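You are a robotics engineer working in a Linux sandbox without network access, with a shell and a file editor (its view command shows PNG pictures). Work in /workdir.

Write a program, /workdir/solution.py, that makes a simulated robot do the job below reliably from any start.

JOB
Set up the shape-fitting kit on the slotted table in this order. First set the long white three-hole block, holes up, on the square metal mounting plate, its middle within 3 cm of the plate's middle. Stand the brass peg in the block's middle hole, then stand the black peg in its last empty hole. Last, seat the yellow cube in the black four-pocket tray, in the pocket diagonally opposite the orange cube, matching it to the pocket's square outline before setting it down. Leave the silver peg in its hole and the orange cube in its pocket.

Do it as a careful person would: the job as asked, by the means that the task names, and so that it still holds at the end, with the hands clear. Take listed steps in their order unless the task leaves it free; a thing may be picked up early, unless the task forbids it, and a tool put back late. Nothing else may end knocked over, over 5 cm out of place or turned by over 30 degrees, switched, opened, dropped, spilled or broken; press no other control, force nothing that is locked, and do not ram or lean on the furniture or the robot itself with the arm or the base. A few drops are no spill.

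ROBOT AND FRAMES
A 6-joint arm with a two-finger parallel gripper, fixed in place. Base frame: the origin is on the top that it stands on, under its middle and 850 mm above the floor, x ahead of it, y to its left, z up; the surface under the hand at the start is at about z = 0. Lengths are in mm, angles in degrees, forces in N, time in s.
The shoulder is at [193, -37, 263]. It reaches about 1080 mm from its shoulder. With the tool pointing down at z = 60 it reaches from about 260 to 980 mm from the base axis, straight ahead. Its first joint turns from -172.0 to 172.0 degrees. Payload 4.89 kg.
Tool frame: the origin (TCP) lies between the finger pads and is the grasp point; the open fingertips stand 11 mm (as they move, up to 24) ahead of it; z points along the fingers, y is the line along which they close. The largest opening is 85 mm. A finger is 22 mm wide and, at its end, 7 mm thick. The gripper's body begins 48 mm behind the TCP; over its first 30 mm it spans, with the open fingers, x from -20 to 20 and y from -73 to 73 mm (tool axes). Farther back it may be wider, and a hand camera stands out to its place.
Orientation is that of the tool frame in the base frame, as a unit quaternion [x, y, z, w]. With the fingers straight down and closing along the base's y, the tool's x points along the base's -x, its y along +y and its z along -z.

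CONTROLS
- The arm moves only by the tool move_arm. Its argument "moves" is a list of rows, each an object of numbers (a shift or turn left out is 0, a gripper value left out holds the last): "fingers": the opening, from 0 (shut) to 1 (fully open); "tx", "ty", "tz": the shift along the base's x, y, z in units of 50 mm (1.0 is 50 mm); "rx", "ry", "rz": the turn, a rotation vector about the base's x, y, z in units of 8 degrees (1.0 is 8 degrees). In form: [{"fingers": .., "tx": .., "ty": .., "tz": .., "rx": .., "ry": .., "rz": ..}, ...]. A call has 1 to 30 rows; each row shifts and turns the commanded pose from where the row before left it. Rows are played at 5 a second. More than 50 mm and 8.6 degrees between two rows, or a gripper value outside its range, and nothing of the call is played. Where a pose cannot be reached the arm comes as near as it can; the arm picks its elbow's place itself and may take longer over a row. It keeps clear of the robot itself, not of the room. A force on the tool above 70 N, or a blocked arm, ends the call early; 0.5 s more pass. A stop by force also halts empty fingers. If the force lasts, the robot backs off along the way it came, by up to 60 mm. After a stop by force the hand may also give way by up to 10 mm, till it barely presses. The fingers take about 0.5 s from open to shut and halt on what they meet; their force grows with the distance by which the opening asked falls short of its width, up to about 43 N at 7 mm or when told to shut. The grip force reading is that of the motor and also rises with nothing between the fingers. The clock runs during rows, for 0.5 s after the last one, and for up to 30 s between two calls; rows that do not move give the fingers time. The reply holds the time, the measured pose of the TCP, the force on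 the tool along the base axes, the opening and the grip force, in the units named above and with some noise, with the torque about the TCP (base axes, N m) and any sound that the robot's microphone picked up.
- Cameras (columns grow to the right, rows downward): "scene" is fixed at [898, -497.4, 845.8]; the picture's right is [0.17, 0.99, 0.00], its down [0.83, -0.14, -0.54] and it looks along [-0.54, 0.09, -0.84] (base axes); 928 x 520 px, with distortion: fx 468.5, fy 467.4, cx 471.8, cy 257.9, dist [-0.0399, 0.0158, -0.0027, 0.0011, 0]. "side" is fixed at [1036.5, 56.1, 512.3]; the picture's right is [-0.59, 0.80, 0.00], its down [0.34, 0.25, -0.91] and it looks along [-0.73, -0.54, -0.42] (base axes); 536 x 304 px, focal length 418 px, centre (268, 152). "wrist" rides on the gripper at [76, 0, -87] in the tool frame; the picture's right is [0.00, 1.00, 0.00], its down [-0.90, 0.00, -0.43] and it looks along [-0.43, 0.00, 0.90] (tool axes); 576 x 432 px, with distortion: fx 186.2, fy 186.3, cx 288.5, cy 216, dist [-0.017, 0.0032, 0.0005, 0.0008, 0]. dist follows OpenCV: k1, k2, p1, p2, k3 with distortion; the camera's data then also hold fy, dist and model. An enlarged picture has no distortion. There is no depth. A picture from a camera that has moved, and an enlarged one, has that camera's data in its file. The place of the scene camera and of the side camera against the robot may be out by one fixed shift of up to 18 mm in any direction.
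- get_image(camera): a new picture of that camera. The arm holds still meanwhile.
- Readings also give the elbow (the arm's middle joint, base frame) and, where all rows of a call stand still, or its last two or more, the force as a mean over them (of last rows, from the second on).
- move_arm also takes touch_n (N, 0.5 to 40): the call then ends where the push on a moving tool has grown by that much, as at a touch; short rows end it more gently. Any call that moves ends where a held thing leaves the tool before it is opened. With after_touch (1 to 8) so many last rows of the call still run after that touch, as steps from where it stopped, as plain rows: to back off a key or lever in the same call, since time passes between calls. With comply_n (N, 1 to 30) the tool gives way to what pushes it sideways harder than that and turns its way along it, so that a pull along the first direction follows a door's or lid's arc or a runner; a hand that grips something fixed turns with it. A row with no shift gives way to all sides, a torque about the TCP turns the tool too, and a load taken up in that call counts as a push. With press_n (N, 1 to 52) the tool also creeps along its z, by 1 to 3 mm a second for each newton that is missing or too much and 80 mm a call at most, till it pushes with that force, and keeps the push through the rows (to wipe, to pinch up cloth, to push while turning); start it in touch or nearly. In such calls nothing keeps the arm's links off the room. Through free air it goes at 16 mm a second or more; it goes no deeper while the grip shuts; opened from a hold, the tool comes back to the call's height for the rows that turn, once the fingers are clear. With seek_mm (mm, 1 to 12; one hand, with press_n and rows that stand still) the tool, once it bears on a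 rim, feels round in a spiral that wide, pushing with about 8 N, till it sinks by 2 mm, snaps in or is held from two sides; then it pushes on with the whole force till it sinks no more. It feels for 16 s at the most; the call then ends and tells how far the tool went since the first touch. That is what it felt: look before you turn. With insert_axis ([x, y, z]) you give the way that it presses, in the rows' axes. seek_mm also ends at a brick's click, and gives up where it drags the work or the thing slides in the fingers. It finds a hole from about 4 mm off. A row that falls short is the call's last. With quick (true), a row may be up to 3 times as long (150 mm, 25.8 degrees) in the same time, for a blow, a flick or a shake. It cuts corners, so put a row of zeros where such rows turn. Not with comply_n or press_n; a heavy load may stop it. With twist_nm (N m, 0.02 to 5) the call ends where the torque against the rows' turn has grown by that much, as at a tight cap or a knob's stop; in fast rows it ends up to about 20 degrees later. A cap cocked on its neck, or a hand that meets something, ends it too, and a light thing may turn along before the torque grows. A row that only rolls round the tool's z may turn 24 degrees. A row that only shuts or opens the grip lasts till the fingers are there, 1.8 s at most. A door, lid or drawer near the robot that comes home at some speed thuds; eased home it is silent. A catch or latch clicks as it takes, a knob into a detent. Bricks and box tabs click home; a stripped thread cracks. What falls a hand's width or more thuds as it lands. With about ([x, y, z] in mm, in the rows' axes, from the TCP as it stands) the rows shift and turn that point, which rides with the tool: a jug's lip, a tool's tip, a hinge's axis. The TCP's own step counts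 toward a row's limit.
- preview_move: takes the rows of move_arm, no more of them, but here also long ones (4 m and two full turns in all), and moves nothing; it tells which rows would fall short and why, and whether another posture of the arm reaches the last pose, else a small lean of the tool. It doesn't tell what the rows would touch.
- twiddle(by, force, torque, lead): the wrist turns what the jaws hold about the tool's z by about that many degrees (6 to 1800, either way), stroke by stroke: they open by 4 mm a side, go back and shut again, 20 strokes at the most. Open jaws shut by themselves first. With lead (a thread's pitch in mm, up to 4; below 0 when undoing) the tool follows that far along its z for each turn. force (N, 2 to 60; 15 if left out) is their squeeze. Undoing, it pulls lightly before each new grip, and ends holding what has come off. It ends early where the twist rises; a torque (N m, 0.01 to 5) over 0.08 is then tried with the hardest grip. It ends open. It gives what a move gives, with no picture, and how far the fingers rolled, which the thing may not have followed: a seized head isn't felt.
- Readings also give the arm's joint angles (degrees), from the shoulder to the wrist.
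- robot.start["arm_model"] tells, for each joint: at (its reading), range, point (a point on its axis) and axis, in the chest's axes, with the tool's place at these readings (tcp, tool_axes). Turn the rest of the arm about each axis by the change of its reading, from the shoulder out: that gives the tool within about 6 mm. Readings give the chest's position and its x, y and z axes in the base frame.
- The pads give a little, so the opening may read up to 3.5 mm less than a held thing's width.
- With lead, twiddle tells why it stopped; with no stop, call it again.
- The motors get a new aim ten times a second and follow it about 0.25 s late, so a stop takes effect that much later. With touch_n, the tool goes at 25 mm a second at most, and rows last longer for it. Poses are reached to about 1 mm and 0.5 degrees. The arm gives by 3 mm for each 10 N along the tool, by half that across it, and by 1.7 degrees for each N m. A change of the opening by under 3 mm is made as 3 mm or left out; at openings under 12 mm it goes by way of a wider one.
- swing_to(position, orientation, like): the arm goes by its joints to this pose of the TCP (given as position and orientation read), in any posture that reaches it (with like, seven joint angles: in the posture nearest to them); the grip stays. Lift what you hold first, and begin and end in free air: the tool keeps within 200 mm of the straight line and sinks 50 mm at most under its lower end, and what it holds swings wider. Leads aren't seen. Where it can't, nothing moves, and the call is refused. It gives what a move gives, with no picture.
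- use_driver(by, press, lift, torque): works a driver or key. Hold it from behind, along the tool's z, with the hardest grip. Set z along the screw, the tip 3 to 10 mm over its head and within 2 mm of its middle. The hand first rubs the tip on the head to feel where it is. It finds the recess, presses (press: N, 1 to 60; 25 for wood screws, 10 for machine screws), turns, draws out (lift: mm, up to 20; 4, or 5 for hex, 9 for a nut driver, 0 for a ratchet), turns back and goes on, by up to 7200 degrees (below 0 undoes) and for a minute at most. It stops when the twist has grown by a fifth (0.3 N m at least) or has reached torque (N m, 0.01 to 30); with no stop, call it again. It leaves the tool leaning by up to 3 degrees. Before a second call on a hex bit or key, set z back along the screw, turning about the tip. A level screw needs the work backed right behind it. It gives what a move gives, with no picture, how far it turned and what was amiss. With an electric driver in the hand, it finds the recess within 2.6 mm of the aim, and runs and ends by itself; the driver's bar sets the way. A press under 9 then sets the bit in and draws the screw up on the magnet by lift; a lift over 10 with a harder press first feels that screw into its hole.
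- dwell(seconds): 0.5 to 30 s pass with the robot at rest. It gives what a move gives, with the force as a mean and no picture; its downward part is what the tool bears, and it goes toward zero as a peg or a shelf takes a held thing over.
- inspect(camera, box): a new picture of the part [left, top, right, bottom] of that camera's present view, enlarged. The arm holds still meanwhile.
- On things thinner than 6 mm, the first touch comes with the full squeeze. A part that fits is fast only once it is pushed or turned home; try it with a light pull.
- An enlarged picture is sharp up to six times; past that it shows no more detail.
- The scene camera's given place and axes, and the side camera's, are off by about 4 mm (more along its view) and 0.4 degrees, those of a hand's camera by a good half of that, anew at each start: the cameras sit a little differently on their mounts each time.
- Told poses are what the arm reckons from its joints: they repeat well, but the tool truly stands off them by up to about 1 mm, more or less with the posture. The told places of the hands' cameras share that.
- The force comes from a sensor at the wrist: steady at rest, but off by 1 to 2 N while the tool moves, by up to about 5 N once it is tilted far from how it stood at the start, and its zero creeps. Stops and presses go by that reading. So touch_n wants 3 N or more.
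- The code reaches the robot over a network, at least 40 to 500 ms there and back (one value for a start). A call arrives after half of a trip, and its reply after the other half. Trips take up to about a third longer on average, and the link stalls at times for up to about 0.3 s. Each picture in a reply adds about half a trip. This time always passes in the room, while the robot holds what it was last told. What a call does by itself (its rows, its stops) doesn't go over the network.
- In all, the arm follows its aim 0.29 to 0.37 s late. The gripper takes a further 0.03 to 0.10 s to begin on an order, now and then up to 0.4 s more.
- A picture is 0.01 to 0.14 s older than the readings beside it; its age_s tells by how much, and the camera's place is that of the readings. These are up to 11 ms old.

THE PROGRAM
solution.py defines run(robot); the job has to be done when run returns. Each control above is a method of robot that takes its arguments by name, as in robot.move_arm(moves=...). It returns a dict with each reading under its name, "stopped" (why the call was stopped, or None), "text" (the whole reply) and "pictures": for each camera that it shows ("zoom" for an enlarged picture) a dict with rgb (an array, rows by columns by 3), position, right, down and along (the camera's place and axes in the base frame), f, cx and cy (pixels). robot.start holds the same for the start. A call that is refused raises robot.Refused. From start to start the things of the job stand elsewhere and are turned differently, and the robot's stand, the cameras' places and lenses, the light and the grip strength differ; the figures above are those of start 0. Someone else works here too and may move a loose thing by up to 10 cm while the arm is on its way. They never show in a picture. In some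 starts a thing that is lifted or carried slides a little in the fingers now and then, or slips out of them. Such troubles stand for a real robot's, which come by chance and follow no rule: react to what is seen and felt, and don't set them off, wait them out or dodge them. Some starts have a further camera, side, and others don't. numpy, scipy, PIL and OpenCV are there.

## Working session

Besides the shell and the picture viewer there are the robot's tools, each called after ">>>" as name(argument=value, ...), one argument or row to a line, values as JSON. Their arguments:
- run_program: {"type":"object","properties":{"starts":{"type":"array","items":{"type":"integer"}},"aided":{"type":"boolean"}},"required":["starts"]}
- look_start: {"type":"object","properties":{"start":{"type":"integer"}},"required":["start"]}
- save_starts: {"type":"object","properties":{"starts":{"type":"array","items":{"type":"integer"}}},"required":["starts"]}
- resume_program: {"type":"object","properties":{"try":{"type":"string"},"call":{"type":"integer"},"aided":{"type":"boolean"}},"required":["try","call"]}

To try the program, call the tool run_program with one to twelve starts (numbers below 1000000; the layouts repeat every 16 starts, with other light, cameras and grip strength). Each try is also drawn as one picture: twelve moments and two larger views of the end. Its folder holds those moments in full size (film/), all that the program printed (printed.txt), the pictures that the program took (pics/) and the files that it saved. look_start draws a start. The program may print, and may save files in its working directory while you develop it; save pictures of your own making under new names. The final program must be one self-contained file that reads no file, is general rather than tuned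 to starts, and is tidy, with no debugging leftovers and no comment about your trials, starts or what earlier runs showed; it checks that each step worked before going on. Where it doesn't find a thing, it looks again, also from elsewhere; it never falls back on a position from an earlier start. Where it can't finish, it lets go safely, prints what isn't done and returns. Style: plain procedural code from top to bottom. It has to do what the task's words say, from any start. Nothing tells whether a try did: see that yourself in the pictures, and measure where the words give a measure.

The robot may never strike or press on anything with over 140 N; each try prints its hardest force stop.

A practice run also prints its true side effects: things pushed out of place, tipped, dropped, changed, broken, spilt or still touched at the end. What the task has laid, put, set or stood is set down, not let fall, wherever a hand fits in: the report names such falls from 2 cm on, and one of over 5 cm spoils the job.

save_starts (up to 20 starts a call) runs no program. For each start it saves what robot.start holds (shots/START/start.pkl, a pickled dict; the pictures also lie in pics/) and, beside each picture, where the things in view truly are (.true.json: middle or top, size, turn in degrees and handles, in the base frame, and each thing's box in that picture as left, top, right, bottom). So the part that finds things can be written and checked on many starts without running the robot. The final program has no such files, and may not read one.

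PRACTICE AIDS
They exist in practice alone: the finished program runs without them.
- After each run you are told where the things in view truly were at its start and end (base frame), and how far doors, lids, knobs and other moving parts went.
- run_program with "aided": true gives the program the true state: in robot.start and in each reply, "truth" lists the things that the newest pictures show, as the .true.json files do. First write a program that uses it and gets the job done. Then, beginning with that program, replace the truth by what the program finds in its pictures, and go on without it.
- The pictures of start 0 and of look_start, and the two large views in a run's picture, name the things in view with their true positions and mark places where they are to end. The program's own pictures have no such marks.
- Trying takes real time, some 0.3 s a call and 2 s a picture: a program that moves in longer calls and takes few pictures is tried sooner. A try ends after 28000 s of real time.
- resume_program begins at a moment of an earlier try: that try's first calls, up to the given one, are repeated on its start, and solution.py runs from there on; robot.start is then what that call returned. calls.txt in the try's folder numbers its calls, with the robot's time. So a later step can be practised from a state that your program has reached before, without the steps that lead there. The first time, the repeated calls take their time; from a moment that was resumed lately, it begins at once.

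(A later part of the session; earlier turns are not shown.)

View /workdir/pics/f.png

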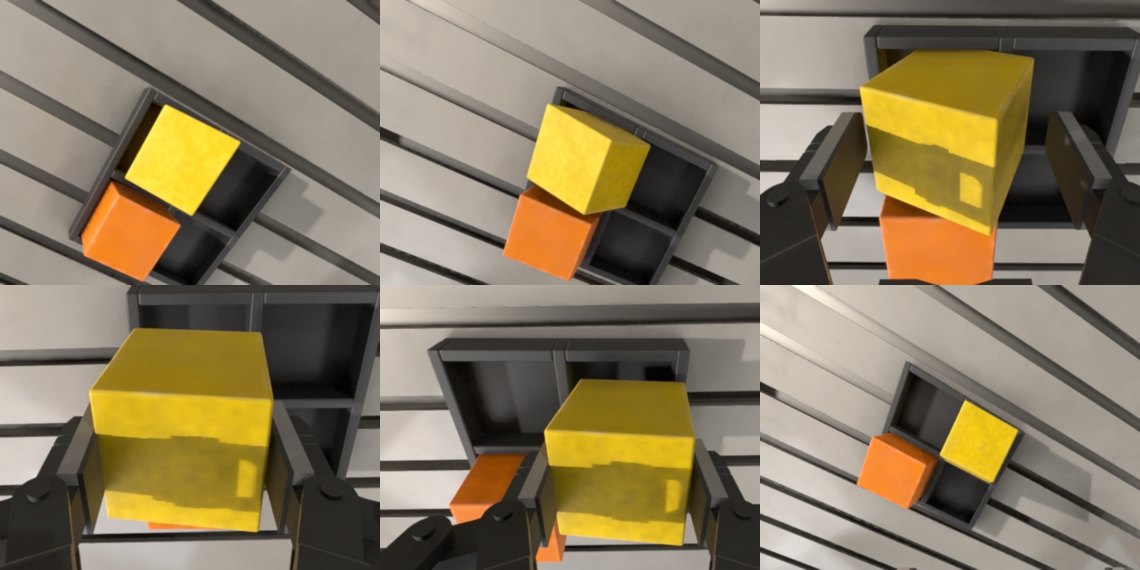

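```bash
cd /workdir && wc -l src/*.py && cat src/a_model.py src/b_vision.py
```

```text
  230 src/a_model.py
  219 src/b_vision.py
  203 src/c_motion.py
  174 src/d_looking.py
  292 src/e_job.py
 1118 total
"""Set up the shape-fitting kit: block onto the plate, brass peg, black peg, yellow cube.

Everything is found with the wrist camera, by matching edge models of the parts to its pictures.
Lengths are in mm and angles in degrees. A hand pose is [x, y, z, yaw, tilt]: the fingers always
close along a level line, and tilt leans them about that line.
"""
import cv2
import numpy as np
from scipy.spatial.transform import Rotation

X, Y, Z = np.eye(3)

# The parts: shape, size, edge rounding, colour, and how deep their holes or pockets are.
PARTS = {
    "plate": dict(shape="plate", size=(200, 190, 15), round=0.0, colour=None, depth=0),
    "block": dict(shape="block", size=(140, 60, 30), round=1.5, colour="white", depth=25),
    "tray": dict(shape="tray", size=(124, 124, 18), round=0.3, colour="black", depth=14),
    "feeder": dict(shape="feeder", size=(136, 103, 149), round=0.0, colour=None),  # the opening in its top
    "yellow cube": dict(shape="cube", size=(50, 50, 50), round=0.6, colour="yellow"),
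    "orange cube": dict(shape="cube", size=(50, 50, 50), round=0.6, colour="orange"),
    "spare cube": dict(shape="cube", size=(50, 50, 50), round=0.6, colour=None),
    "brass peg": dict(shape="peg", size=(20, 20, 60), round=1.2, colour="yellow"),
    "black peg": dict(shape="peg", size=(20, 20, 60), round=1.2, colour="black"),
    "silver peg": dict(shape="peg", size=(20, 20, 60), round=1.2, colour=None),
}
# Where things sit in their holder, from its middle. The block's +x end and the tray's
# (+x, +y) pocket are the ones to be filled.
SEATS = {
    "block": ("plate", (0, 0, 22.5)),
    "silver peg": ("block", (-45, 0, 20)),
    "brass peg": ("block", (0, 0, 20)),
    "black peg": ("block", (45, 0, 20)),
    "orange cube": ("tray", (-29.5, -29.5, 20)),
    "yellow cube": ("tray", (29.5, 29.5, 20)),
}
STEPS = ("block", "brass peg", "black peg", "yellow cube")
FITTED = {"block": "silver peg", "tray": "orange cube"}  # what each holder has in it from the start
PLATE_HOLES = [(0, 0, 11.8), (55, 0, 2.8), (-55, 0, 2.8)] + [(x, y, 3.8) for x in (-47, 47) for y in (-47, 47)]
PLATE_SCREWS = [(x, y) for x in (-85, 85) for y in (-75, 75)]
CELL = 2.5  # the grain of the maps that the table is searched in
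HOVER = 70.0  # how far the hand comes straight down to a part
STILL = dict(tx=0.0)

# The robot: where its first two joints cross, its links, and the slab that it stands on.
SHOULDER = np.array([60.0, 0.0, 263.0])
TOOL_LENGTH, WRIST_LENGTH, WRIST_OFFSET, ARM_REACH = 242.0, 100.0, 133.3, 808.0
BASE_RANGE, ROLL_LIMIT = (-108.0, 165.0), 165.0
SLAB = (np.array([18.0, -50.0, 50.0]), np.eye(3), np.array([140.0, 175.0, 50.0]))


# ---------------------------------------------------------------- geometry

def wrap(angle, period=360.0):
    return (angle + period / 2) % period - period / 2


def heading(angle):
    return np.array([np.cos(np.radians(angle)), np.sin(np.radians(angle)), 0.0])


def angle_of(vector):
    return np.degrees(np.arctan2(vector[1], vector[0]))


def unit(vectors):
    return vectors / np.maximum(np.linalg.norm(vectors, axis=-1, keepdims=True), 1e-9)


def turn(yaw, pitch=0.0):
    return Rotation.from_euler("ZY", [yaw, pitch], degrees=True).as_matrix()


def tool_axes(pose):
    return turn(pose[3], 180.0 - pose[4])


def thing_at(name, centre, axes):
    return dict(name=name, centre=np.array(centre, float), axes=axes, score=0.0)


def seated(name, holder):
    """The part as it stands in its seat in that holder."""
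    return thing_at(name, holder["centre"] + holder["axes"] @ SEATS[name][1], holder["axes"])


def sits_in(thing, holder):
    off = thing["centre"] - seated(thing["name"], holder)["centre"]
    return (np.hypot(*off[:2]) < (20 if holder["name"] == "plate" else 4) and abs(off[2]) < 4
            and abs(thing["axes"][2, 2]) > 0.99)


def lowest_point(thing):
    part, up = PARTS[thing["name"]], abs(thing["axes"][2])
    if part["shape"] == "peg":
        up = np.array([np.hypot(up[0], up[1]), 0, up[2]])
    return thing["centre"][2] - up @ part["size"] / 2


def box_of(thing):
    return thing["centre"], thing["axes"], np.array(PARTS[thing["name"]]["size"]) / 2


def raised(pose, height):
    return pose + np.array([0, 0, height, 0, 0])


def finger_tip(gap):
    """How far the fingertips stand ahead of the grasp point at this opening."""
    return np.sqrt(57.0 ** 2 - (gap / 2 - 6) ** 2) - 33.0


def gripper_spans(gap):
    """The gripper as boxes in the tool frame: (low corner, high corner), the camera last."""
    tip, inner = finger_tip(gap), gap / 2
    side = [((-11, inner, tip - 8), (11, inner + 7, tip)),
            ((-11, inner, tip - 34), (11, inner + 14, tip - 8)),
            ((-19, inner, tip - 44), (19, inner + 16, tip - 34)),
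            ((-19, inner / 2, -100), (19, min(inner + 40, 75), tip - 44))]
    spans = [(np.array(low) * (1, sign, 1), np.array(high) * (1, sign, 1)) for low, high in side for sign in (1, -1)]
    return spans + [(np.array(low), np.array(high)) for low, high in (
        ((-20, -68, -100), (20, 68, -62)), ((-20, -35, -62), (20, 35, -48)), ((-38, -38, -200), (38, 38, -95)),
        ((-57, -18, -130), (-38, 18, -82)), ((38, -18, -135), (100, 18, -80)))]


def gripper_boxes(position, axes, gap):
    return [(position + axes @ (low + high) / 2, axes, abs(high - low) / 2) for low, high in gripper_spans(gap)]


def surface_points(low, high):
    lines = [np.linspace(a, b, 2 + int(abs(b - a) / 15)) for a, b in zip(low, high)]
    grid = np.stack(np.meshgrid(*lines), -1).reshape(-1, 3)
    return grid[(np.isclose(grid, low) | np.isclose(grid, high)).any(1)]


def box_distance(points, box):
    """Distance from each point to a box; below zero inside it."""
    beyond = abs((points - box[0]) @ box[1]) - box[2]
    return np.linalg.norm(np.maximum(beyond, 0), axis=-1) + np.minimum(beyond.max(-1), 0)


def hidden(points, eye, boxes):
    """Which points lie behind one of the boxes, seen from the eye."""
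    covered = np.zeros(len(points), bool)
    for centre, axes, half in boxes:
        start, way = (eye - centre) @ axes, (points - eye) @ axes + 1e-9
        first, second = (-half - start) / way, (half - start) / way
        enter, leave = np.minimum(first, second).max(1), np.maximum(first, second).min(1)
        covered |= (enter < leave) & (enter < 0.99) & (leave > 0)
    return covered


# ---------------------------------------------------------------- edge models
# An edge sample is four rows: its place, its direction and the normals of its two faces.

def straight_edge(start, end, first, second, step):
    start, end = np.array(start, float), np.array(end, float)
    count = max(2, int(np.linalg.norm(end - start) / step))
    return [(start + (end - start) * share, unit(end - start), first, second)
            for share in (np.arange(count) + 1.0) / (count + 1)]


def round_edge(centre, radius, face, outward, step):
    count = max(8, int(2 * np.pi * radius / step))
    return [(np.array(centre) + radius * heading(a), heading(a + 90), face, outward * heading(a))
            for a in np.arange(count) * 360.0 / count]


def box_edges(half, step):
    edges = []
    for along, first, second in ((X, Y, Z), (Y, X, Z), (Z, X, Y)):
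        for a in (first, -first):
            for b in (second, -second):
                edges += straight_edge(half * (a + b - along), half * (a + b + along), a, b, step)
    return edges


def pocket_edges(centre, half, step):
    edges = []
    for out, along in ((X, Y), (-X, Y), (Y, X), (-Y, X)):
        edges += straight_edge(centre + half * (out - along), centre + half * (out + along), Z, Z, step)
    return edges


def edge_model(part):
    """Edge samples of a part in its own frame, each with the radius that it is rounded by."""
    half = np.array(part["size"]) / 2
    core, top, inner = half - part["round"], half[2] * Z, []
    if part["shape"] == "peg":
        outer = round_edge(core[2] * Z, core[0], Z, 1, 1.5) + round_edge(-core[2] * Z, core[0], -Z, 1, 1.5)
    else:
        outer = box_edges(core, 2.5 if part["shape"] == "cube" else 5.0)
    if part["shape"] in ("plate", "feeder"):
        outer = [edge for edge in outer if edge[3][2] > 0.5]
    if part["shape"] == "plate":
        for x, y, radius in PLATE_HOLES:
            inner += round_edge(top + (x, y, 0), radius, Z, 0, 1.5)
    if part["shape"] == "block":
        for x in (-45, 0, 45):
            inner += round_edge(top + x * X, 11, Z, 0, 1.5)
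    if part["shape"] == "tray":
        for x in (-29.5, 29.5):
            for y in (-29.5, 29.5):
                inner += pocket_edges(top + (x, y, 0), 26.5, 7.0)
    return np.array(outer + inner), np.array([part["round"]] * len(outer) + [0.0] * len(inner))


EDGE_MODELS = {name: edge_model(part) for name, part in PARTS.items()}


def outline(thing, eye):
    """Points and directions of the thing's edges that face the eye."""
    edges, rounding = EDGE_MODELS[thing["name"]]
    part = PARTS[thing["name"]]
    eye = (eye - thing["centre"]) @ thing["axes"]
    points, directions, first, second = edges.transpose(1, 0, 2)
    sees_first, sees_second = [((eye - points) * face).sum(1) > 0 for face in (first, second)]
    between, across = unit(first + second), unit(np.cross(directions, eye - points))
    across *= np.sign((across * between).sum(1, keepdims=True))
    points = points + rounding[:, None] * np.where((sees_first & sees_second)[:, None], between, across)
    points, directions = points[sees_first | sees_second], directions[sees_first | sees_second]
    radius, away = part["size"][0] / 2, np.hypot(eye[0], eye[1])
    if part["shape"] == "peg" and away > 1.5 * radius:
        spread = np.degrees(np.arccos(radius / away))
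        count = int(np.interp(away / np.linalg.norm(eye), (0, 0.6), (4, 28)))
        for sign in (1, -1):
            flank = radius * heading(angle_of(eye) + sign * spread) + np.linspace(-28, 28, count)[:, None] * Z
            points, directions = np.vstack([points, flank]), np.vstack([directions, np.tile(Z, (count, 1))])
    return thing["centre"] + points @ thing["axes"].T, directions @ thing["axes"].T


# ---------------------------------------------------------------- pictures

def make_view(picture, correction, covers):
    """A picture with its colour layers, its calibrated camera and the boxes that are in its way."""
    image = cv2.GaussianBlur(picture["rgb"].astype(np.float32), (0, 0), 0.7)
    hue, saturation, _ = cv2.split(cv2.cvtColor(image / 255, cv2.COLOR_RGB2HSV))
    light = image.mean(2)
    light = light / max(np.percentile(light, 80), 1.0)
    vivid, pale = np.interp(saturation, (0.33, 0.5), (0, 1)), np.interp(saturation, (0.35, 0.55), (1, 0))
    colours = dict(yellow=vivid * np.interp(hue, (31, 36, 62, 72), (0, 1, 1, 0)),
                   orange=vivid * np.interp(hue, (13, 18, 31, 36), (0, 1, 1, 0)),
                   black=pale * np.interp(light, (0.38, 0.6), (1, 0)),
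                   white=pale * np.interp(light, (0.55, 0.85), (0, 1)))
    view = dict(image=image, colours={name: layer.astype(np.float32) for name, layer in colours.items()},
                eye=np.array(picture["position"], float),
                axes=unit(np.array([picture["right"], picture["down"], picture["along"]], float)),
                focal=np.array([picture["f"], picture.get("fy", picture["f"])]),
                middle=np.array([picture["cx"], picture["cy"]]) - 0.5,
                distortion=picture.get("dist", (0, 0, 0, 0, 0)), covers=covers)
    return shifted_view(view, correction)


def shifted_view(view, change):
    """The view with its camera shifted and turned, both along the camera's own axes."""
    return dict(view, eye=view["eye"] + change[:3] @ view["axes"],
                axes=Rotation.from_rotvec(change[3:]).as_matrix().T @ view["axes"])


def project(view, points):
    local = (points - view["eye"]) @ view["axes"].T
    depth = np.maximum(local[..., 2], 1.0)
    x, y = np.clip(local[..., 0] / depth, -3, 3), np.clip(local[..., 1] / depth, -3, 3)
    k1, k2, p1, p2, k3 = view["distortion"]
    r2 = x * x + y * y
    gain = 1 + r2 * (k1 + r2 * (k2 + r2 * k3))
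    bent = np.stack([x * gain + 2 * p1 * x * y + p2 * (r2 + 2 * x * x),
                     y * gain + 2 * p2 * x * y + p1 * (r2 + 2 * y * y)], -1)
    return view["middle"] + view["focal"] * bent


def in_picture(view, pixels, margin=3):
    return ((pixels > margin) & (pixels < np.array(view["image"].shape[1::-1]) - 1 - margin)).all(-1)


def sample(image, pixels):
    return cv2.remap(image, pixels.astype(np.float32), None, cv2.INTER_LINEAR, borderMode=cv2.BORDER_REPLICATE)


# ---------------------------------------------------------------- fitting a part to pictures

def match_edges(view, thing, reach, covers):
    """For each visible model edge point: how far off the picture's edge is, in mm across it.

    Returns the points, the directions in space that those distances are measured along, the
    distances, the size of a pixel there, and whether an edge was found at all.
    """
    points, directions = outline(thing, view["eye"])
    keep = in_picture(view, project(view, points)) & ~hidden(points, view["eye"], view["covers"] + covers)
    points, directions = points[keep], directions[keep]
    if len(points) < 6:
        return np.zeros((0, 3)), np.zeros((0, 3)), np.zeros(0), np.zeros(0), np.zeros(0, bool)
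    across = unit(np.cross(directions, points - view["eye"]))
    pixels = project(view, points)
    along = unit(project(view, points + 0.5 * directions) - pixels)
    normal = along[:, ::-1] * (1, -1)
    per_mm = ((project(view, points + 0.5 * across) - pixels) * normal).sum(1) * 2
    normal, pixel = normal * np.sign(per_mm)[:, None], 1 / np.maximum(abs(per_mm), 1e-3)
    span = max(2.0, reach / np.median(pixel))
    steps = np.arange(-int(span) - 2, int(span) + 3)
    line = pixels[:, None] + steps[:, None] * normal[:, None]
    before, at, after = [sample(view["image"], line + side * along[:, None]) for side in (-1, 0, 1)]
    profile = (before + at + after) / 3
    slope = np.linalg.norm(profile[:, 2:] - profile[:, :-2], axis=2)
    sideways = np.linalg.norm(after - before, axis=2)[:, 1:-1]
    contrast = slope / (np.linalg.norm(profile[:, 1:-1], axis=2) + 60)
    peak = (slope[:, 1:-1] >= slope[:, 2:]) & (slope[:, 1:-1] > slope[:, :-2])
    peak &= (contrast[:, 1:-1] > 0.035) & (sideways[:, 1:-1] < 0.5 * slope[:, 1:-1])
    merit = peak * np.sqrt(np.minimum(contrast[:, 1:-1], 0.4)) * np.exp(-(steps[2:-2] / span) ** 2)
    rows, best = np.arange(len(points)), merit.argmax(1)
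    left, centre, right = [slope[rows, best + k] for k in range(3)]
    fine = np.clip(0.5 * (right - left) / np.maximum(2 * centre - left - right, 1e-6), -0.5, 0.5)
    return points, across, (steps[best + 2] + fine) * pixel, pixel, merit[rows, best] > 0


def fit(thing, views, freedom, frame=np.eye(3), covers=(), reach=6.0, calibrate=False):
    """Move the thing till its edges lie on those of the pictures, and score the match from 0 to 1.

    freedom gives how far it may be expected to shift along and turn about each axis of the frame.
    With calibrate, the camera's place on the hand is fitted too and returned as "correction".
    """
    spread = np.r_[freedom[:3], np.radians(freedom[3:]), np.r_[4, 4, 8, [0.008] * 3] * calibrate] + 1e-6
    total = np.zeros(12)
    for window in reach * np.array([1, 0.7, 0.5, 0.3, 0.2, 0.15, 0.1]):
        rows, errors, pixels = [], [], []
        for view in views:
            view = shifted_view(view, total[6:])
            points, across, error, pixel, found = match_edges(view, thing, max(window, 1.0), list(covers))
            rows.append(np.hstack([across @ frame, np.cross(points - thing["centre"], across) @ frame,
                                   -across @ view["axes"].T,
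                                   -np.cross(points - view["eye"], across) @ view["axes"].T])[found])
            errors.append(error[found])
            pixels.append(pixel[found])
        rows, errors, pixels = np.vstack(rows), np.concatenate(errors), np.concatenate(pixels)
        change, noise = np.zeros(12), np.maximum(0.6, 1.5 * pixels)
        for width in (0.8, 0.5, 0.3, 0.2):
            misfit = (errors - rows @ change) / np.maximum(width * window, 0.6 * noise)
            weighted = rows.T / (1 + misfit ** 2) ** 2 / noise ** 2
            change = np.linalg.solve(weighted @ rows + np.diag(spread ** -2), weighted @ errors - total / spread ** 2)
        total += change
        thing = dict(thing, centre=thing["centre"] + frame @ change[:3],
                     axes=Rotation.from_rotvec(frame @ change[3:6]).as_matrix() @ thing["axes"])
    views = [shifted_view(view, total[6:]) for view in views]
    return dict(thing, score=match_score(thing, views, covers), correction=total[6:])


def match_score(thing, views, covers=()):
    """The share of the thing's visible edges that the pictures show, less if its colour is wrong."""
    hits, tints, part = [], [], PARTS[thing["name"]]
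    spots = np.array([(x, y, z) for x in (-0.3, 0.3) for y in (-0.35, 0.35) for z in (0, 0.4)]) * part["size"]
    spots = thing["centre"] + spots * (0.5 if part["shape"] == "peg" else 1) @ thing["axes"].T
    for view in views:
        _, _, error, pixel, found = match_edges(view, thing, 1.0, list(covers))
        hits += list(found & (abs(error) < np.maximum(0.7, pixel)))
        shown = in_picture(view, project(view, spots)) & ~hidden(spots, view["eye"], view["covers"] + list(covers))
        if part["colour"] and shown.any():
            tints += list(sample(view["colours"][part["colour"]], project(view, spots[shown])[None])[0])
    tint = min(1.0, np.mean(tints) / 0.6) if tints else 1.0
    return sum(hits) / max(len(hits), 0.25 * len(EDGE_MODELS[thing["name"]][0])) * tint


# ---------------------------------------------------------------- searching the table

def level_grid(corner, shape, cell, height):
    columns, rows = np.meshgrid(*[corner[k] + cell * (np.arange(shape[k]) + 0.5) for k in (0, 1)])
    return np.dstack([columns, rows, np.full(rows.shape, float(height))])


def top_view(views, corner, shape, height, colour):
    """What the pictures agree on in a level plane: edge directions (as doubled angles) and a colour."""
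    coarse = level_grid(corner, shape // 4, 4 * CELL, height)
    sums = np.zeros((*shape[::-1], 4), np.float32)
    for view in views:
        pixels = project(view, coarse)
        weight = in_picture(view, pixels) * np.maximum(unit(view["eye"] - coarse)[..., 2] - 0.55, 0) ** 2
        weight[weight > 0] *= ~hidden(coarse[weight > 0], view["eye"], view["covers"])
        weight = cv2.erode(weight.astype(np.float32), np.ones((3, 3), np.uint8))
        left, top, width, depth = cv2.boundingRect((weight > 0).astype(np.uint8))
        if min(width, depth) < 2:
            continue
        pixels, weight = [cv2.resize(layer[top:top + depth, left:left + width], None, fx=4, fy=4)
                          for layer in (pixels, weight)]
        blur = 0.4 * CELL * view["focal"][0] / max(view["eye"][2] - height, 100)
        flat = np.log(sample(cv2.GaussianBlur(view["image"], (0, 0), blur), pixels) + 25)
        dx, dy = cv2.Sobel(flat, cv2.CV_32F, 1, 0) / 8, cv2.Sobel(flat, cv2.CV_32F, 0, 1) / 8
        power = (dx * dx + dy * dy).sum(2) + 0.004
        tint = sample(view["colours"][colour], pixels) if colour else 0 * power
        layers = np.dstack([(dy * dy - dx * dx).sum(2) / power, -2 * (dx * dy).sum(2) / power, tint, 1 + 0 * tint])
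        sums[4 * top:4 * (top + depth), 4 * left:4 * (left + width)] += layers * weight[..., None]
    return sums[..., :3] / (sums[..., 3:] + 0.02)


def bare_spots(views, marks):
    """Places among the marks where the pictures show bare table, with no slot or other edge close by."""
    corner, shape = marks.min(0), 4 * (1 + (np.ptp(marks, axis=0) / (4 * CELL)).astype(int))
    edges = np.linalg.norm(top_view(views, corner, shape, 0.0, None)[..., :2], axis=-1)
    edges = cv2.dilate(edges, cv2.getStructuringElement(cv2.MORPH_ELLIPSE, (9, 9)))
    among = cv2.fillConvexPoly(np.zeros_like(edges), cv2.convexHull(((marks - corner) / CELL).astype(np.int32)), 1)
    return level_grid(corner, shape, CELL, 0.0)[(among > 0) & (edges < max(0.2, np.percentile(edges, 10)))][::5]


def template(name, axes):
    """The part seen from straight above, as weights for the edge layers and the colour layer."""
    points, directions = outline(thing_at(name, (0, 0, 0), axes), 1e5 * Z)
    level = (abs(directions[:, 2]) < 0.5) & (points[:, 2] > -1)
    points, directions = points[level], directions[level]
    radius = int(np.linalg.norm(points[:, :2], axis=1).max() / CELL) + 6
    columns, rows = (np.round(points[:, :2] / CELL).astype(int) + radius).T
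    angles = 2 * np.arctan2(directions[:, 1], directions[:, 0])
    layers = np.zeros((2 * radius + 1, 2 * radius + 1, 3), np.float32)
    np.add.at(layers, (rows, columns), np.c_[np.cos(angles), np.sin(angles), 0 * angles] / len(points))
    inside = np.zeros(layers.shape[:2], np.uint8)
    cv2.fillConvexPoly(inside, cv2.convexHull(np.c_[columns, rows].astype(np.int32)), 1)
    around = cv2.dilate(inside, np.ones((9, 9), np.uint8)) - cv2.dilate(inside, np.ones((3, 3), np.uint8))
    layers[..., 2] = 0.6 * (inside / inside.sum() - around / around.sum())
    return layers


def search(name, views, middle, span, floor=0.0, lying=False, tries=4, covers=()):
    """Places within span of the middle where the pictures show the part on that floor, the best first."""
    part = PARTS[name]
    height, length = part["size"][0 if lying else 2], max(part["size"])
    period, step = (180, 10) if lying else dict(peg=(1, 1), cube=(90, 10), tray=(90, 5)).get(part["shape"], (180, 4))
    turns = [turn(yaw, 90 * lying) for yaw in range(0, period, step)]
    shape = np.full(2, 4 * int((2 * span + length + 40) / (4 * CELL)))
    corner = middle[:2] - CELL * shape / 2
    layers = top_view(views, corner, shape, floor + (height / 2 if lying else height), part["colour"])
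    scores = np.array([sum(cv2.filter2D(layers[..., k], -1, weights[..., k], borderType=cv2.BORDER_CONSTANT)
                           for k in range(3 if part["colour"] else 2))
                       for weights in (template(name, axes) for axes in turns)])
    best, places, found = scores.max(0), level_grid(corner, shape, CELL, floor + height / 2), []
    best[abs(places - middle)[..., :2].max(-1) > span] = -1
    for box in covers:
        best[box_distance(places - (height / 2 - 5) * Z, box) < 0] = -1
    for _ in range(tries):
        row, column = np.unravel_index(best.argmax(), best.shape)
        guess = thing_at(name, places[row, column], turns[scores[:, row, column].argmax()])
        near = sorted([view for view in views if faces(view, guess["centre"])],
                      key=lambda view: np.linalg.norm(view["eye"] - guess["centre"]))[:4]
        if near and best[row, column] > 0.1:
            guess = fit(guess, near, (8, 8, 0, 0, 0, 8), covers=covers)
            found.append(dict(guess, merit=guess["score"] + 0.5 * best[row, column]))
        best[np.linalg.norm(places - places[row, column], axis=-1) < max(25, 0.4 * length)] = -1
    return sorted(found, key=lambda thing: -thing["merit"])


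def faces(view, point):
    return in_picture(view, project(view, point)) and not hidden(point[None], view["eye"], view["covers"])[0]
```

```bash
cd /workdir && cat src/c_motion.py src/d_looking.py
```

```text
# ---------------------------------------------------------------- what is where
# The state holds the robot, its last reading, the camera's calibration, the parts as last seen,
# the other things on the table, and the held part (in the tool frame).

def hand_of(state):
    reading = state["reading"]
    return np.array(reading["position"], float), Rotation.from_quat(reading["orientation"]).as_matrix()


def pose_of(state):
    position, axes = hand_of(state)
    return unwound(np.r_[position, angle_of(axes[:, 1]) - 90, np.degrees(np.arctan2(-axes[2, 0], -axes[2, 2]))])


def in_tool_frame(state, thing):
    position, axes = hand_of(state)
    return thing_at(thing["name"], (thing["centre"] - position) @ axes, axes.T @ thing["axes"])


def held_thing(state):
    (position, axes), held = hand_of(state), state["held"]
    return thing_at(held["name"], position + axes @ held["centre"], axes @ held["axes"])


def in_seat(state, name):
    thing, holder = state["things"].get(name), state["things"].get(SEATS[name][0])
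    return bool(thing and holder and not (state["held"] and state["held"]["name"] == name) and sits_in(thing, holder))


def riders(state, holder):
    """The parts that sit in their seats in a loose holder, and so go where it goes."""
    return [name for name in SEATS if SEATS[name][0] == holder and holder in FITTED and in_seat(state, name)]


def remember(state, thing):
    for name in riders(state, thing["name"]):
        state["things"][name] = seated(name, thing)
    state["things"][thing["name"]] = thing


def obstacles(state, *without):
    """Boxes for all that is known to stand on the table, but for the named parts and the held one."""
    if state["held"]:
        without += (state["held"]["name"], *riders(state, state["held"]["name"]))
    return state["clutter"] + [box_of(thing) for name, thing in state["things"].items() if name not in without]


# ---------------------------------------------------------------- reach and room

def posture(pose):
    """The arm at a hand pose: its first and last joints' angles, its stretch and its wrist joints' places."""
    axes = tool_axes(pose)
    outer = pose[:3] - TOOL_LENGTH * axes[:, 2]
    radius = max(np.hypot(*(outer - SHOULDER)[:2]), WRIST_OFFSET)
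    base = angle_of(outer - SHOULDER) - np.degrees(np.arcsin(WRIST_OFFSET / radius))
    link = unit(np.cross(axes[:, 2], heading(base + 90)))
    middle = outer - WRIST_LENGTH * link
    inner = middle - WRIST_OFFSET * heading(base + 90)
    return dict(base=base, roll=np.degrees(np.arctan2(np.cross(axes[:, 0], link) @ axes[:, 2], -link @ axes[:, 0])),
                radius=radius, stretch=np.linalg.norm(inner - SHOULDER), wrist=np.array([outer, middle, inner]))


def unwound(pose):
    """The pose with its yaw counted so that going to it keeps the last joint within its range."""
    arm = posture(pose)
    yaw = arm["base"] - arm["roll"]
    return np.r_[pose[:3], yaw + wrap(pose[3] - yaw), pose[4]]


def reachable(pose):
    arm = posture(pose)
    return (BASE_RANGE[0] < arm["base"] < BASE_RANGE[1] and abs(arm["roll"]) < ROLL_LIMIT
            and arm["stretch"] < ARM_REACH and arm["radius"] > 220)


def within_reach(pose):
    """The pose, drawn toward the base and swung round it as far as the arm's limits ask."""
    pose = np.array(pose, float)
    for _ in range(100):
        if posture(pose)["stretch"] < ARM_REACH:
            break
        pose[:2] -= 4 * heading(angle_of(pose[:3] - SHOULDER))[:2]
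    swing = np.clip(posture(pose)["base"], *BASE_RANGE) - posture(pose)["base"]
    return np.r_[SHOULDER + turn(swing) @ (pose[:3] - SHOULDER), pose[3] + swing, pose[4]]


def hand_points(*gaps):
    return np.vstack([surface_points(low, high) for gap in gaps for low, high in gripper_spans(gap)])


def room(pose, points, boxes):
    """How far the hand's points and the wrist stay from each box, and last from the table."""
    points, wrist = pose[:3] + points @ tool_axes(pose).T, posture(pose)["wrist"]
    gaps = [min(box_distance(points, box).min() if box_distance(pose[:3], box) < 260 else 99.0,
                box_distance(wrist, box).min() - 62) for box in boxes]
    return np.array(gaps + [min(points[:, 2].min(), wrist[:, 2].min() - 62)])


def arc(start, goal, height, bulge):
    """Poses from above the start to above the goal, on a curve round the robot's base."""
    ends = [np.r_[np.hypot(*(pose[:3] - SHOULDER)[:2]), angle_of(pose[:3] - SHOULDER), max(pose[2], height), pose[3:]]
            for pose in (start, goal)]
    count = 2 + int((np.linalg.norm(goal[:2] - start[:2]) + abs(bulge) + abs(goal[3:] - start[3:]).sum()) / 38)
    return [within_reach(np.r_[(SHOULDER + (radius + bulge * np.sin(phase)) * heading(bearing))[:2], z, yaw, tilt])
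            for (radius, bearing, z, yaw, tilt), phase in zip(np.linspace(*ends, count), np.linspace(0, np.pi, count))]


def route(state, goal):
    """A way to above the goal. An empty hand goes over everything; a part is carried low, clear of other things."""
    start, goal, held = pose_of(state), unwound(goal), state["held"]
    if not held:
        return arc(start, goal, 200, 0)
    half = box_of(held)[2]
    points = np.vstack([hand_points(2 * half[1]), held["centre"] + surface_points(-half, half) @ held["axes"].T])
    boxes, shunned = obstacles(state) + state["doubtful"], obstacles(state, "plate", SEATS[held["name"]][0])
    unseen, options = state["tallest"] if np.linalg.norm(goal[:2] - start[:2]) > 100 else 12.0, []
    for bulge in (0, 70, -70, 140, -140) if unseen > 12 else (0,):
        height = 80.0
        for _ in range(12):
            path = arc(start, goal, height, bulge)
            gaps = np.array([room(pose, points, boxes) for pose in path])
            lack = max(14 - gaps[:, :-1].min(), unseen + 14 - gaps[:, -1].min())
            if lack < 1:
                break
            height += lack + 1
        near = sum(np.maximum(70 - box_distance(np.array(path)[:, :3] * (1, 1, 0), box), 0).sum() for box in shunned)
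        options.append((height + abs(bulge) / 4 + near / 5, path))
    return min(options, key=lambda option: option[0])[1]


def best_pose(state, options, gaps, *without):
    """Of (pose, cost) options, the best one that the arm can come down to with room to spare, or None."""
    points, boxes, ranked = hand_points(*gaps), obstacles(state, *without), []
    for pose, cost in options:
        if reachable(pose) and reachable(raised(pose, HOVER)):
            spare = room(pose, points, state["doubtful"] + boxes)
            if spare[len(state["doubtful"]):].min() > 0.5:
                cramped = np.maximum(15 - spare[:-1], 0) ** 2 / 15
                ranked.append((cost + cramped.sum() + abs(posture(pose)["roll"]) / 90, unwound(pose)))
    for _, pose in sorted(ranked, key=lambda option: option[0]):
        path = arc(pose_of(state), pose, 200, 0)[::3] + [raised(pose, HOVER), pose]
        if "fall short" not in state["robot"].preview_move(moves=rows_along(state, path, 500, 90))["text"]:
            return pose
    return None


# ---------------------------------------------------------------- moving

def rows_along(state, path, step, turn_step=7):
    (position, axes), last, rows = hand_of(state), pose_of(state), []
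    for goal in path:
        count = 1 + int(max(np.linalg.norm(goal[:3] - last[:3]) / step, abs(goal[3:] - last[3:]).sum() / turn_step))
        for pose in np.linspace(last, goal, count + 1)[1:]:
            spin = np.degrees(Rotation.from_matrix(tool_axes(pose) @ axes.T).as_rotvec())
            values = np.r_[(pose[:3] - position) / 50, spin / 8]
            rows.append(dict(zip(("tx", "ty", "tz", "rx", "ry", "rz"), values.tolist())))
            position, axes = pose[:3], tool_axes(pose)
        last = goal
    return rows


def play(state, rows, **feel):
    """Play the rows and tell whether what was felt for ended them. Any other stop, or a lost part, is raised."""
    for first in range(0, len(rows), 30):
        reading = state["reading"] = state["robot"].move_arm(moves=rows[first:first + 30], **feel)
        if state["held"] and reading["finger_gap"] < PARTS[state["held"]["name"]]["size"][1] - 8:
            lost = held_thing(state)
            state["held"] = None
            remember(state, thing_at(lost["name"], (*lost["centre"][:2], box_of(lost)[2][2]),
                                     turn(angle_of(lost["axes"][:, 1]) - 90)))
            state["reading"] = state["robot"].dwell(seconds=1.5)
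            raise RuntimeError(f"the {lost['name']} slipped out of the fingers")
        if reading["stopped"] and not feel:
            raise RuntimeError(reading["stopped"])
        if reading["stopped"]:
            return True
    return False


def follow(state, path):
    play(state, rows_along(state, path, 20 if state["held"] else 45) + [STILL] * 2)


def travel(state, goal):
    follow(state, route(state, goal))


def lift(state, height):
    count = 1 + int(height / 12)
    play(state, [dict(tz=float(height) / count / 50)] * count + [STILL])


def lower(state, depth, step=2.5):
    """Go straight down by that much at most, and tell whether something was touched."""
    count = 1 + int(abs(depth) / step)
    return play(state, [dict(tz=-float(depth) / count / 50)] * count + [STILL], touch_n=4)


def set_gap(state, gap):
    if abs(state["reading"]["finger_gap"] - gap) > 3:
        play(state, [dict(fingers=gap / 85)] * 3)


# ---------------------------------------------------------------- looking

def take_view(state, things=(), margin=15):
    """A picture from the hand's camera, enlarged round the things if any are given."""
    robot, (position, axes), lens = state["robot"], hand_of(state), state["lens"]
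    covers = gripper_boxes(position, axes, state["reading"]["finger_gap"])[:-1]
    if state["held"]:
        covers.append(box_of(held_thing(state)))
    if not things:
        return make_view(robot.get_image(camera="wrist")["pictures"]["wrist"], state["correction"], covers)
    points = np.vstack([centre + surface_points(-half - margin * (X + Y), half + margin * (X + Y)) @ turned.T
                        for centre, turned, half in map(box_of, things)])
    whole = np.array(lens["image"].shape[1::-1])
    pixels = np.clip(project(lens, (points - position) @ axes), 0, whole)
    size = whole * np.clip(((np.ptp(pixels, axis=0) + 8) / whole).max(), 1 / 6, 1)
    corner = np.clip((pixels.min(0) + pixels.max(0) - size) / 2, 0, whole - size)
    box = [int(value) for value in (*corner, *(corner + size))]
    return make_view(robot.inspect(camera="wrist", box=box)["pictures"]["zoom"], state["correction"], covers)


def view_from_above(state, thing, side, height=200, margin=15, swivel=0):
    """Take the hand over the thing, some way to one side of it, and take a picture of it."""
    centre = thing["centre"]
    bearing, radius = angle_of(centre - SHOULDER), np.hypot(*(centre - SHOULDER)[:2])
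    pose = np.r_[0, 0, height, bearing + swivel, np.interp(radius, (800, 1000), (0, 20))]
    ray, eye = tool_axes(pose) @ (-0.17, 0, 1), pose[:3] + tool_axes(pose) @ state["lens"]["eye"]
    pose[:2] = (centre - eye - ray * (centre - eye)[2] / ray[2] + side * heading(pose[3] + 90))[:2]
    pose[:2] += max(0, 330 - np.hypot(*(pose[:3] - SHOULDER)[:2])) * heading(bearing)[:2]
    travel(state, within_reach(pose))
    set_gap(state, 85)
    return take_view(state, [thing], margin)


def survey(state):
    """Pictures of all the table within reach, round where the scene camera points, and their middle."""
    scene, again, views = state["robot"].start["pictures"]["scene"], state["surveys"] % 2, []
    state["surveys"] += 1
    eye, along = np.array(scene["position"]), np.array(scene["along"])
    aim = angle_of(eye - along * eye[2] / along[2] - SHOULDER)
    rings = ((400, 300, 0, 4), (620, 300, 0, 5), (840, 300, 10, 6), (900, 400, 22, 5))
    for ring, (radius, height, tilt, count) in enumerate(rings):
        lowest = BASE_RANGE[0] + 4 + np.degrees(np.arcsin(WRIST_OFFSET / radius))
        bearings = np.linspace(max(aim - 50 - 15 * again, lowest), aim + 50 + 15 * again, count + 2 * again)
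        for bearing in bearings[::(-1) ** ring]:
            place = SHOULDER + (radius + 40 * again) * heading(bearing)
            travel(state, within_reach(np.r_[place[:2], height - 50 * again, bearing, tilt]))
            views.append(take_view(state))
    return views, SHOULDER + 450 * heading(aim)


def calibrate(state, guess):
    """Fit the plate and the camera's place on the hand together, from pictures taken from several sides."""
    views = [view_from_above(state, guess, 0, height, 25, swivel)
             for swivel, height in ((-120, 260), (-50, 200), (30, 260), (100, 200))]
    follow(state, [raised(pose_of(state), -80)])
    views.append(take_view(state, [guess]))
    fits = []
    for yaw in (0, 90):
        for back in (0, -7, 7):
            change = np.r_[back * Z, 0, 0, 0]
            plate = fit(dict(guess, axes=guess["axes"] @ turn(yaw)), [shifted_view(view, change) for view in views],
                        (8, 8, 0, 0, 0, 5), reach=8, calibrate=True)
            fits.append(dict(plate, correction=plate["correction"] + change))
    return max(fits, key=lambda plate: plate["score"])


def take_stock(state):
    """Find the plate, calibrate on it, and note where the other parts and the things in the way are."""
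    views, middle = survey(state)
    plates = (calibrate(state, guess) for guess in search("plate", views, middle, 800, covers=[SLAB])[:3])
    plate = next((plate for plate in plates if plate["score"] > 0.6), None)
    if plate is None:
        raise LookupError("the mounting plate was not found")
    state["correction"], state["things"]["plate"] = plate["correction"], plate
    views = [shifted_view(view, plate["correction"]) for view in views]
    state["clutter"] += [(plate["centre"] + plate["axes"] @ (x, y, 10), plate["axes"], np.array([7, 7, 3]))
                         for x, y in PLATE_SCREWS]
    for feeder in [box for box in search("feeder", views, middle, 800, covers=[SLAB]) if box["merit"] > 0.7][:1]:
        foot, state["tallest"] = feeder["centre"] * (1, 1, 0), 60.0
        state["clutter"].append((foot + 75 * Z, feeder["axes"], np.array([78, 61, 75])))
        state["doubtful"] += [(foot + 50 * Z, feeder["axes"], np.array([125, 61, 50])),
                              (foot + 30 * Z, feeder["axes"], np.array([90, 130, 30]))]
    for name in ("tray", "block", "yellow cube", "brass peg", "black peg"):
        for thing in search(name, views, middle, 800, tries=8, covers=obstacles(state))[:1]:
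            state["things"][name] = thing
    state["clutter"] += [box_of(cube) for cube in search("spare cube", views, middle, 800, tries=8,
                                                         covers=obstacles(state)) if cube["merit"] > 0.8]
    marks = [middle[:2]] + [thing["centre"][:2] for thing in state["things"].values()]
    state["spots"] = bare_spots(views, np.array(marks))


def settle(guess, views, covers, nudges=(0.0,)):
    """Fit a part as resting level, or as leaning if that suits the pictures clearly better."""
    level = max((fit(dict(guess, centre=guess["centre"] + nudge), views, (6, 6, 0, 0, 0, 6), covers=covers)
                 for nudge in nudges), key=lambda thing: thing["score"])
    leaning = fit(level, views, (4, 4, 6, 8, 8, 4), covers=covers)
    return leaning if leaning["score"] > level["score"] + 0.1 and lowest_point(leaning) > -3 else level


def fit_contents(holder, names, views, covers):
    """The named parts, each fitted from its seat in the holder; one that is out of its seat scores nothing."""
    seats = [seated(name, holder) for name in names]
    parts = [settle(seat, views, covers + [box_of(other) for other in seats + [holder] if other is not seat])
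             for seat in seats]
    return [dict(part, score=part["score"] * sits_in(part, holder)) for part in parts]


def confirm(state, guess, least):
    """Look closely from two sides, and remember the part, with what sits in it, if it is there."""
    name = guess["name"]
    contents = sorted({FITTED[name], *riders(state, name)}) if name in FITTED else []
    views = [view_from_above(state, guess, side, margin=35) for side in (-70, 70)]
    covers = obstacles(state, name, *contents)
    thing, parts = settle(guess, views, covers, (0 * X, 4 * X, -4 * X, 4 * Y, -4 * Y)), []
    if contents:
        ways = [dict(thing, axes=thing["axes"] @ turn(yaw)) for yaw in range(0, 360, 90 if name == "tray" else 180)]
        thing, parts = max(((way, fit_contents(way, contents, views, covers)) for way in ways),
                           key=lambda option: sum(part["score"] for part in option[1]))
        thing = settle(thing, views, covers + [box_of(part) for part in parts])
    scores = [thing["score"]] + [part["score"] for part in parts if part["name"] == FITTED[name]]
    if min(scores) < 0.4 or max(scores) < least:
        return False
    state["things"][name], state["latest"] = thing, name
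    for part in parts:
        state["things"][part["name"]] = part if part["score"] > 0.5 else dict(part, centre=part["centre"] + 25 * Z)
    return True


def candidates(state, name, views, middle, span):
    """Where the part may be: on the table or on a holder, and if it is a peg, standing or lying."""
    covers, places = obstacles(state, name, *riders(state, name)), [(middle, span, 0.0, 8)]
    for holder in state["things"].values():
        part = PARTS[holder["name"]]
        if "depth" in part and holder["name"] != name and np.linalg.norm(holder["centre"] - middle) < span + 100:
            top = holder["centre"][2] + part["size"][2] / 2
            places += [(holder["centre"], 0.6 * part["size"][0], floor, 3) for floor in {top, top - part["depth"]}]
    found = [guess for centre, reach, floor, tries in places for lying in {False, PARTS[name]["shape"] == "peg"}
             for guess in search(name, views, centre, reach, floor, lying, tries, covers)]
    return sorted([guess for guess in found if guess["score"] > 0.15], key=lambda guess: -guess["merit"])[:4]


def locate(state, name):
    """Find the part afresh: where it was last seen, else round about there, else anywhere on the table."""
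    last = state["things"].get(name)
    if last:
        if confirm(state, last, 0.65):
            return
        views = [view_from_above(state, dict(last, centre=last["centre"] + out * heading(angle_of(last["centre"]))),
                                 side, 260, 170) for out, side in ((-70, 90), (70, 90), (70, -90), (-70, -90))]
        if any(confirm(state, guess, 0.6) for guess in candidates(state, name, views, last["centre"], 230)):
            return
    if not any(confirm(state, guess, 0.55) for guess in candidates(state, name, *survey(state), 800)):
        raise LookupError(f"the {name} was not found")


def measure_grip(state, view):
    """Fit the held part in the picture, and note its new place if it has slid or swung in the fingers."""
    thing, view = held_thing(state), dict(view, covers=view["covers"][:-1])
    position, axes = hand_of(state)
    frame, pads = turn(pose_of(state)[3]), position + 11 * axes[:, 2]
    seen = fit(thing, [view], (0.5, 0.6, 3, 0, 1, 0.5), frame, reach=3)
    swung = np.degrees(Rotation.from_matrix(seen["axes"] @ thing["axes"].T).magnitude())
    if seen["score"] < 0.8 or np.linalg.norm(seen["centre"] - thing["centre"]) > 2 or swung > 2:
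        swings = [frame @ turn(0, angle) @ frame.T for angle in (0, -7, 7, -16, 16, -28, 28)]
        guesses = [thing_at(thing["name"], pads + swing @ (thing["centre"] - pads) - drop * Z, swing @ thing["axes"])
                   for swing in swings for drop in (0, 5, 10, 16)]
        fits = [fit(guess, [view], (1.5, 0.6, 4, 0, 4, 0.5), frame, reach=4) for guess in guesses]
        seen = max([dict(seen, score=seen["score"] + 0.03)] + fits, key=lambda found: found["score"])
        if seen["score"] < 0.5:
            return state["held"]
        state["held"] = in_tool_frame(state, seen)
    return in_tool_frame(state, seen)
```

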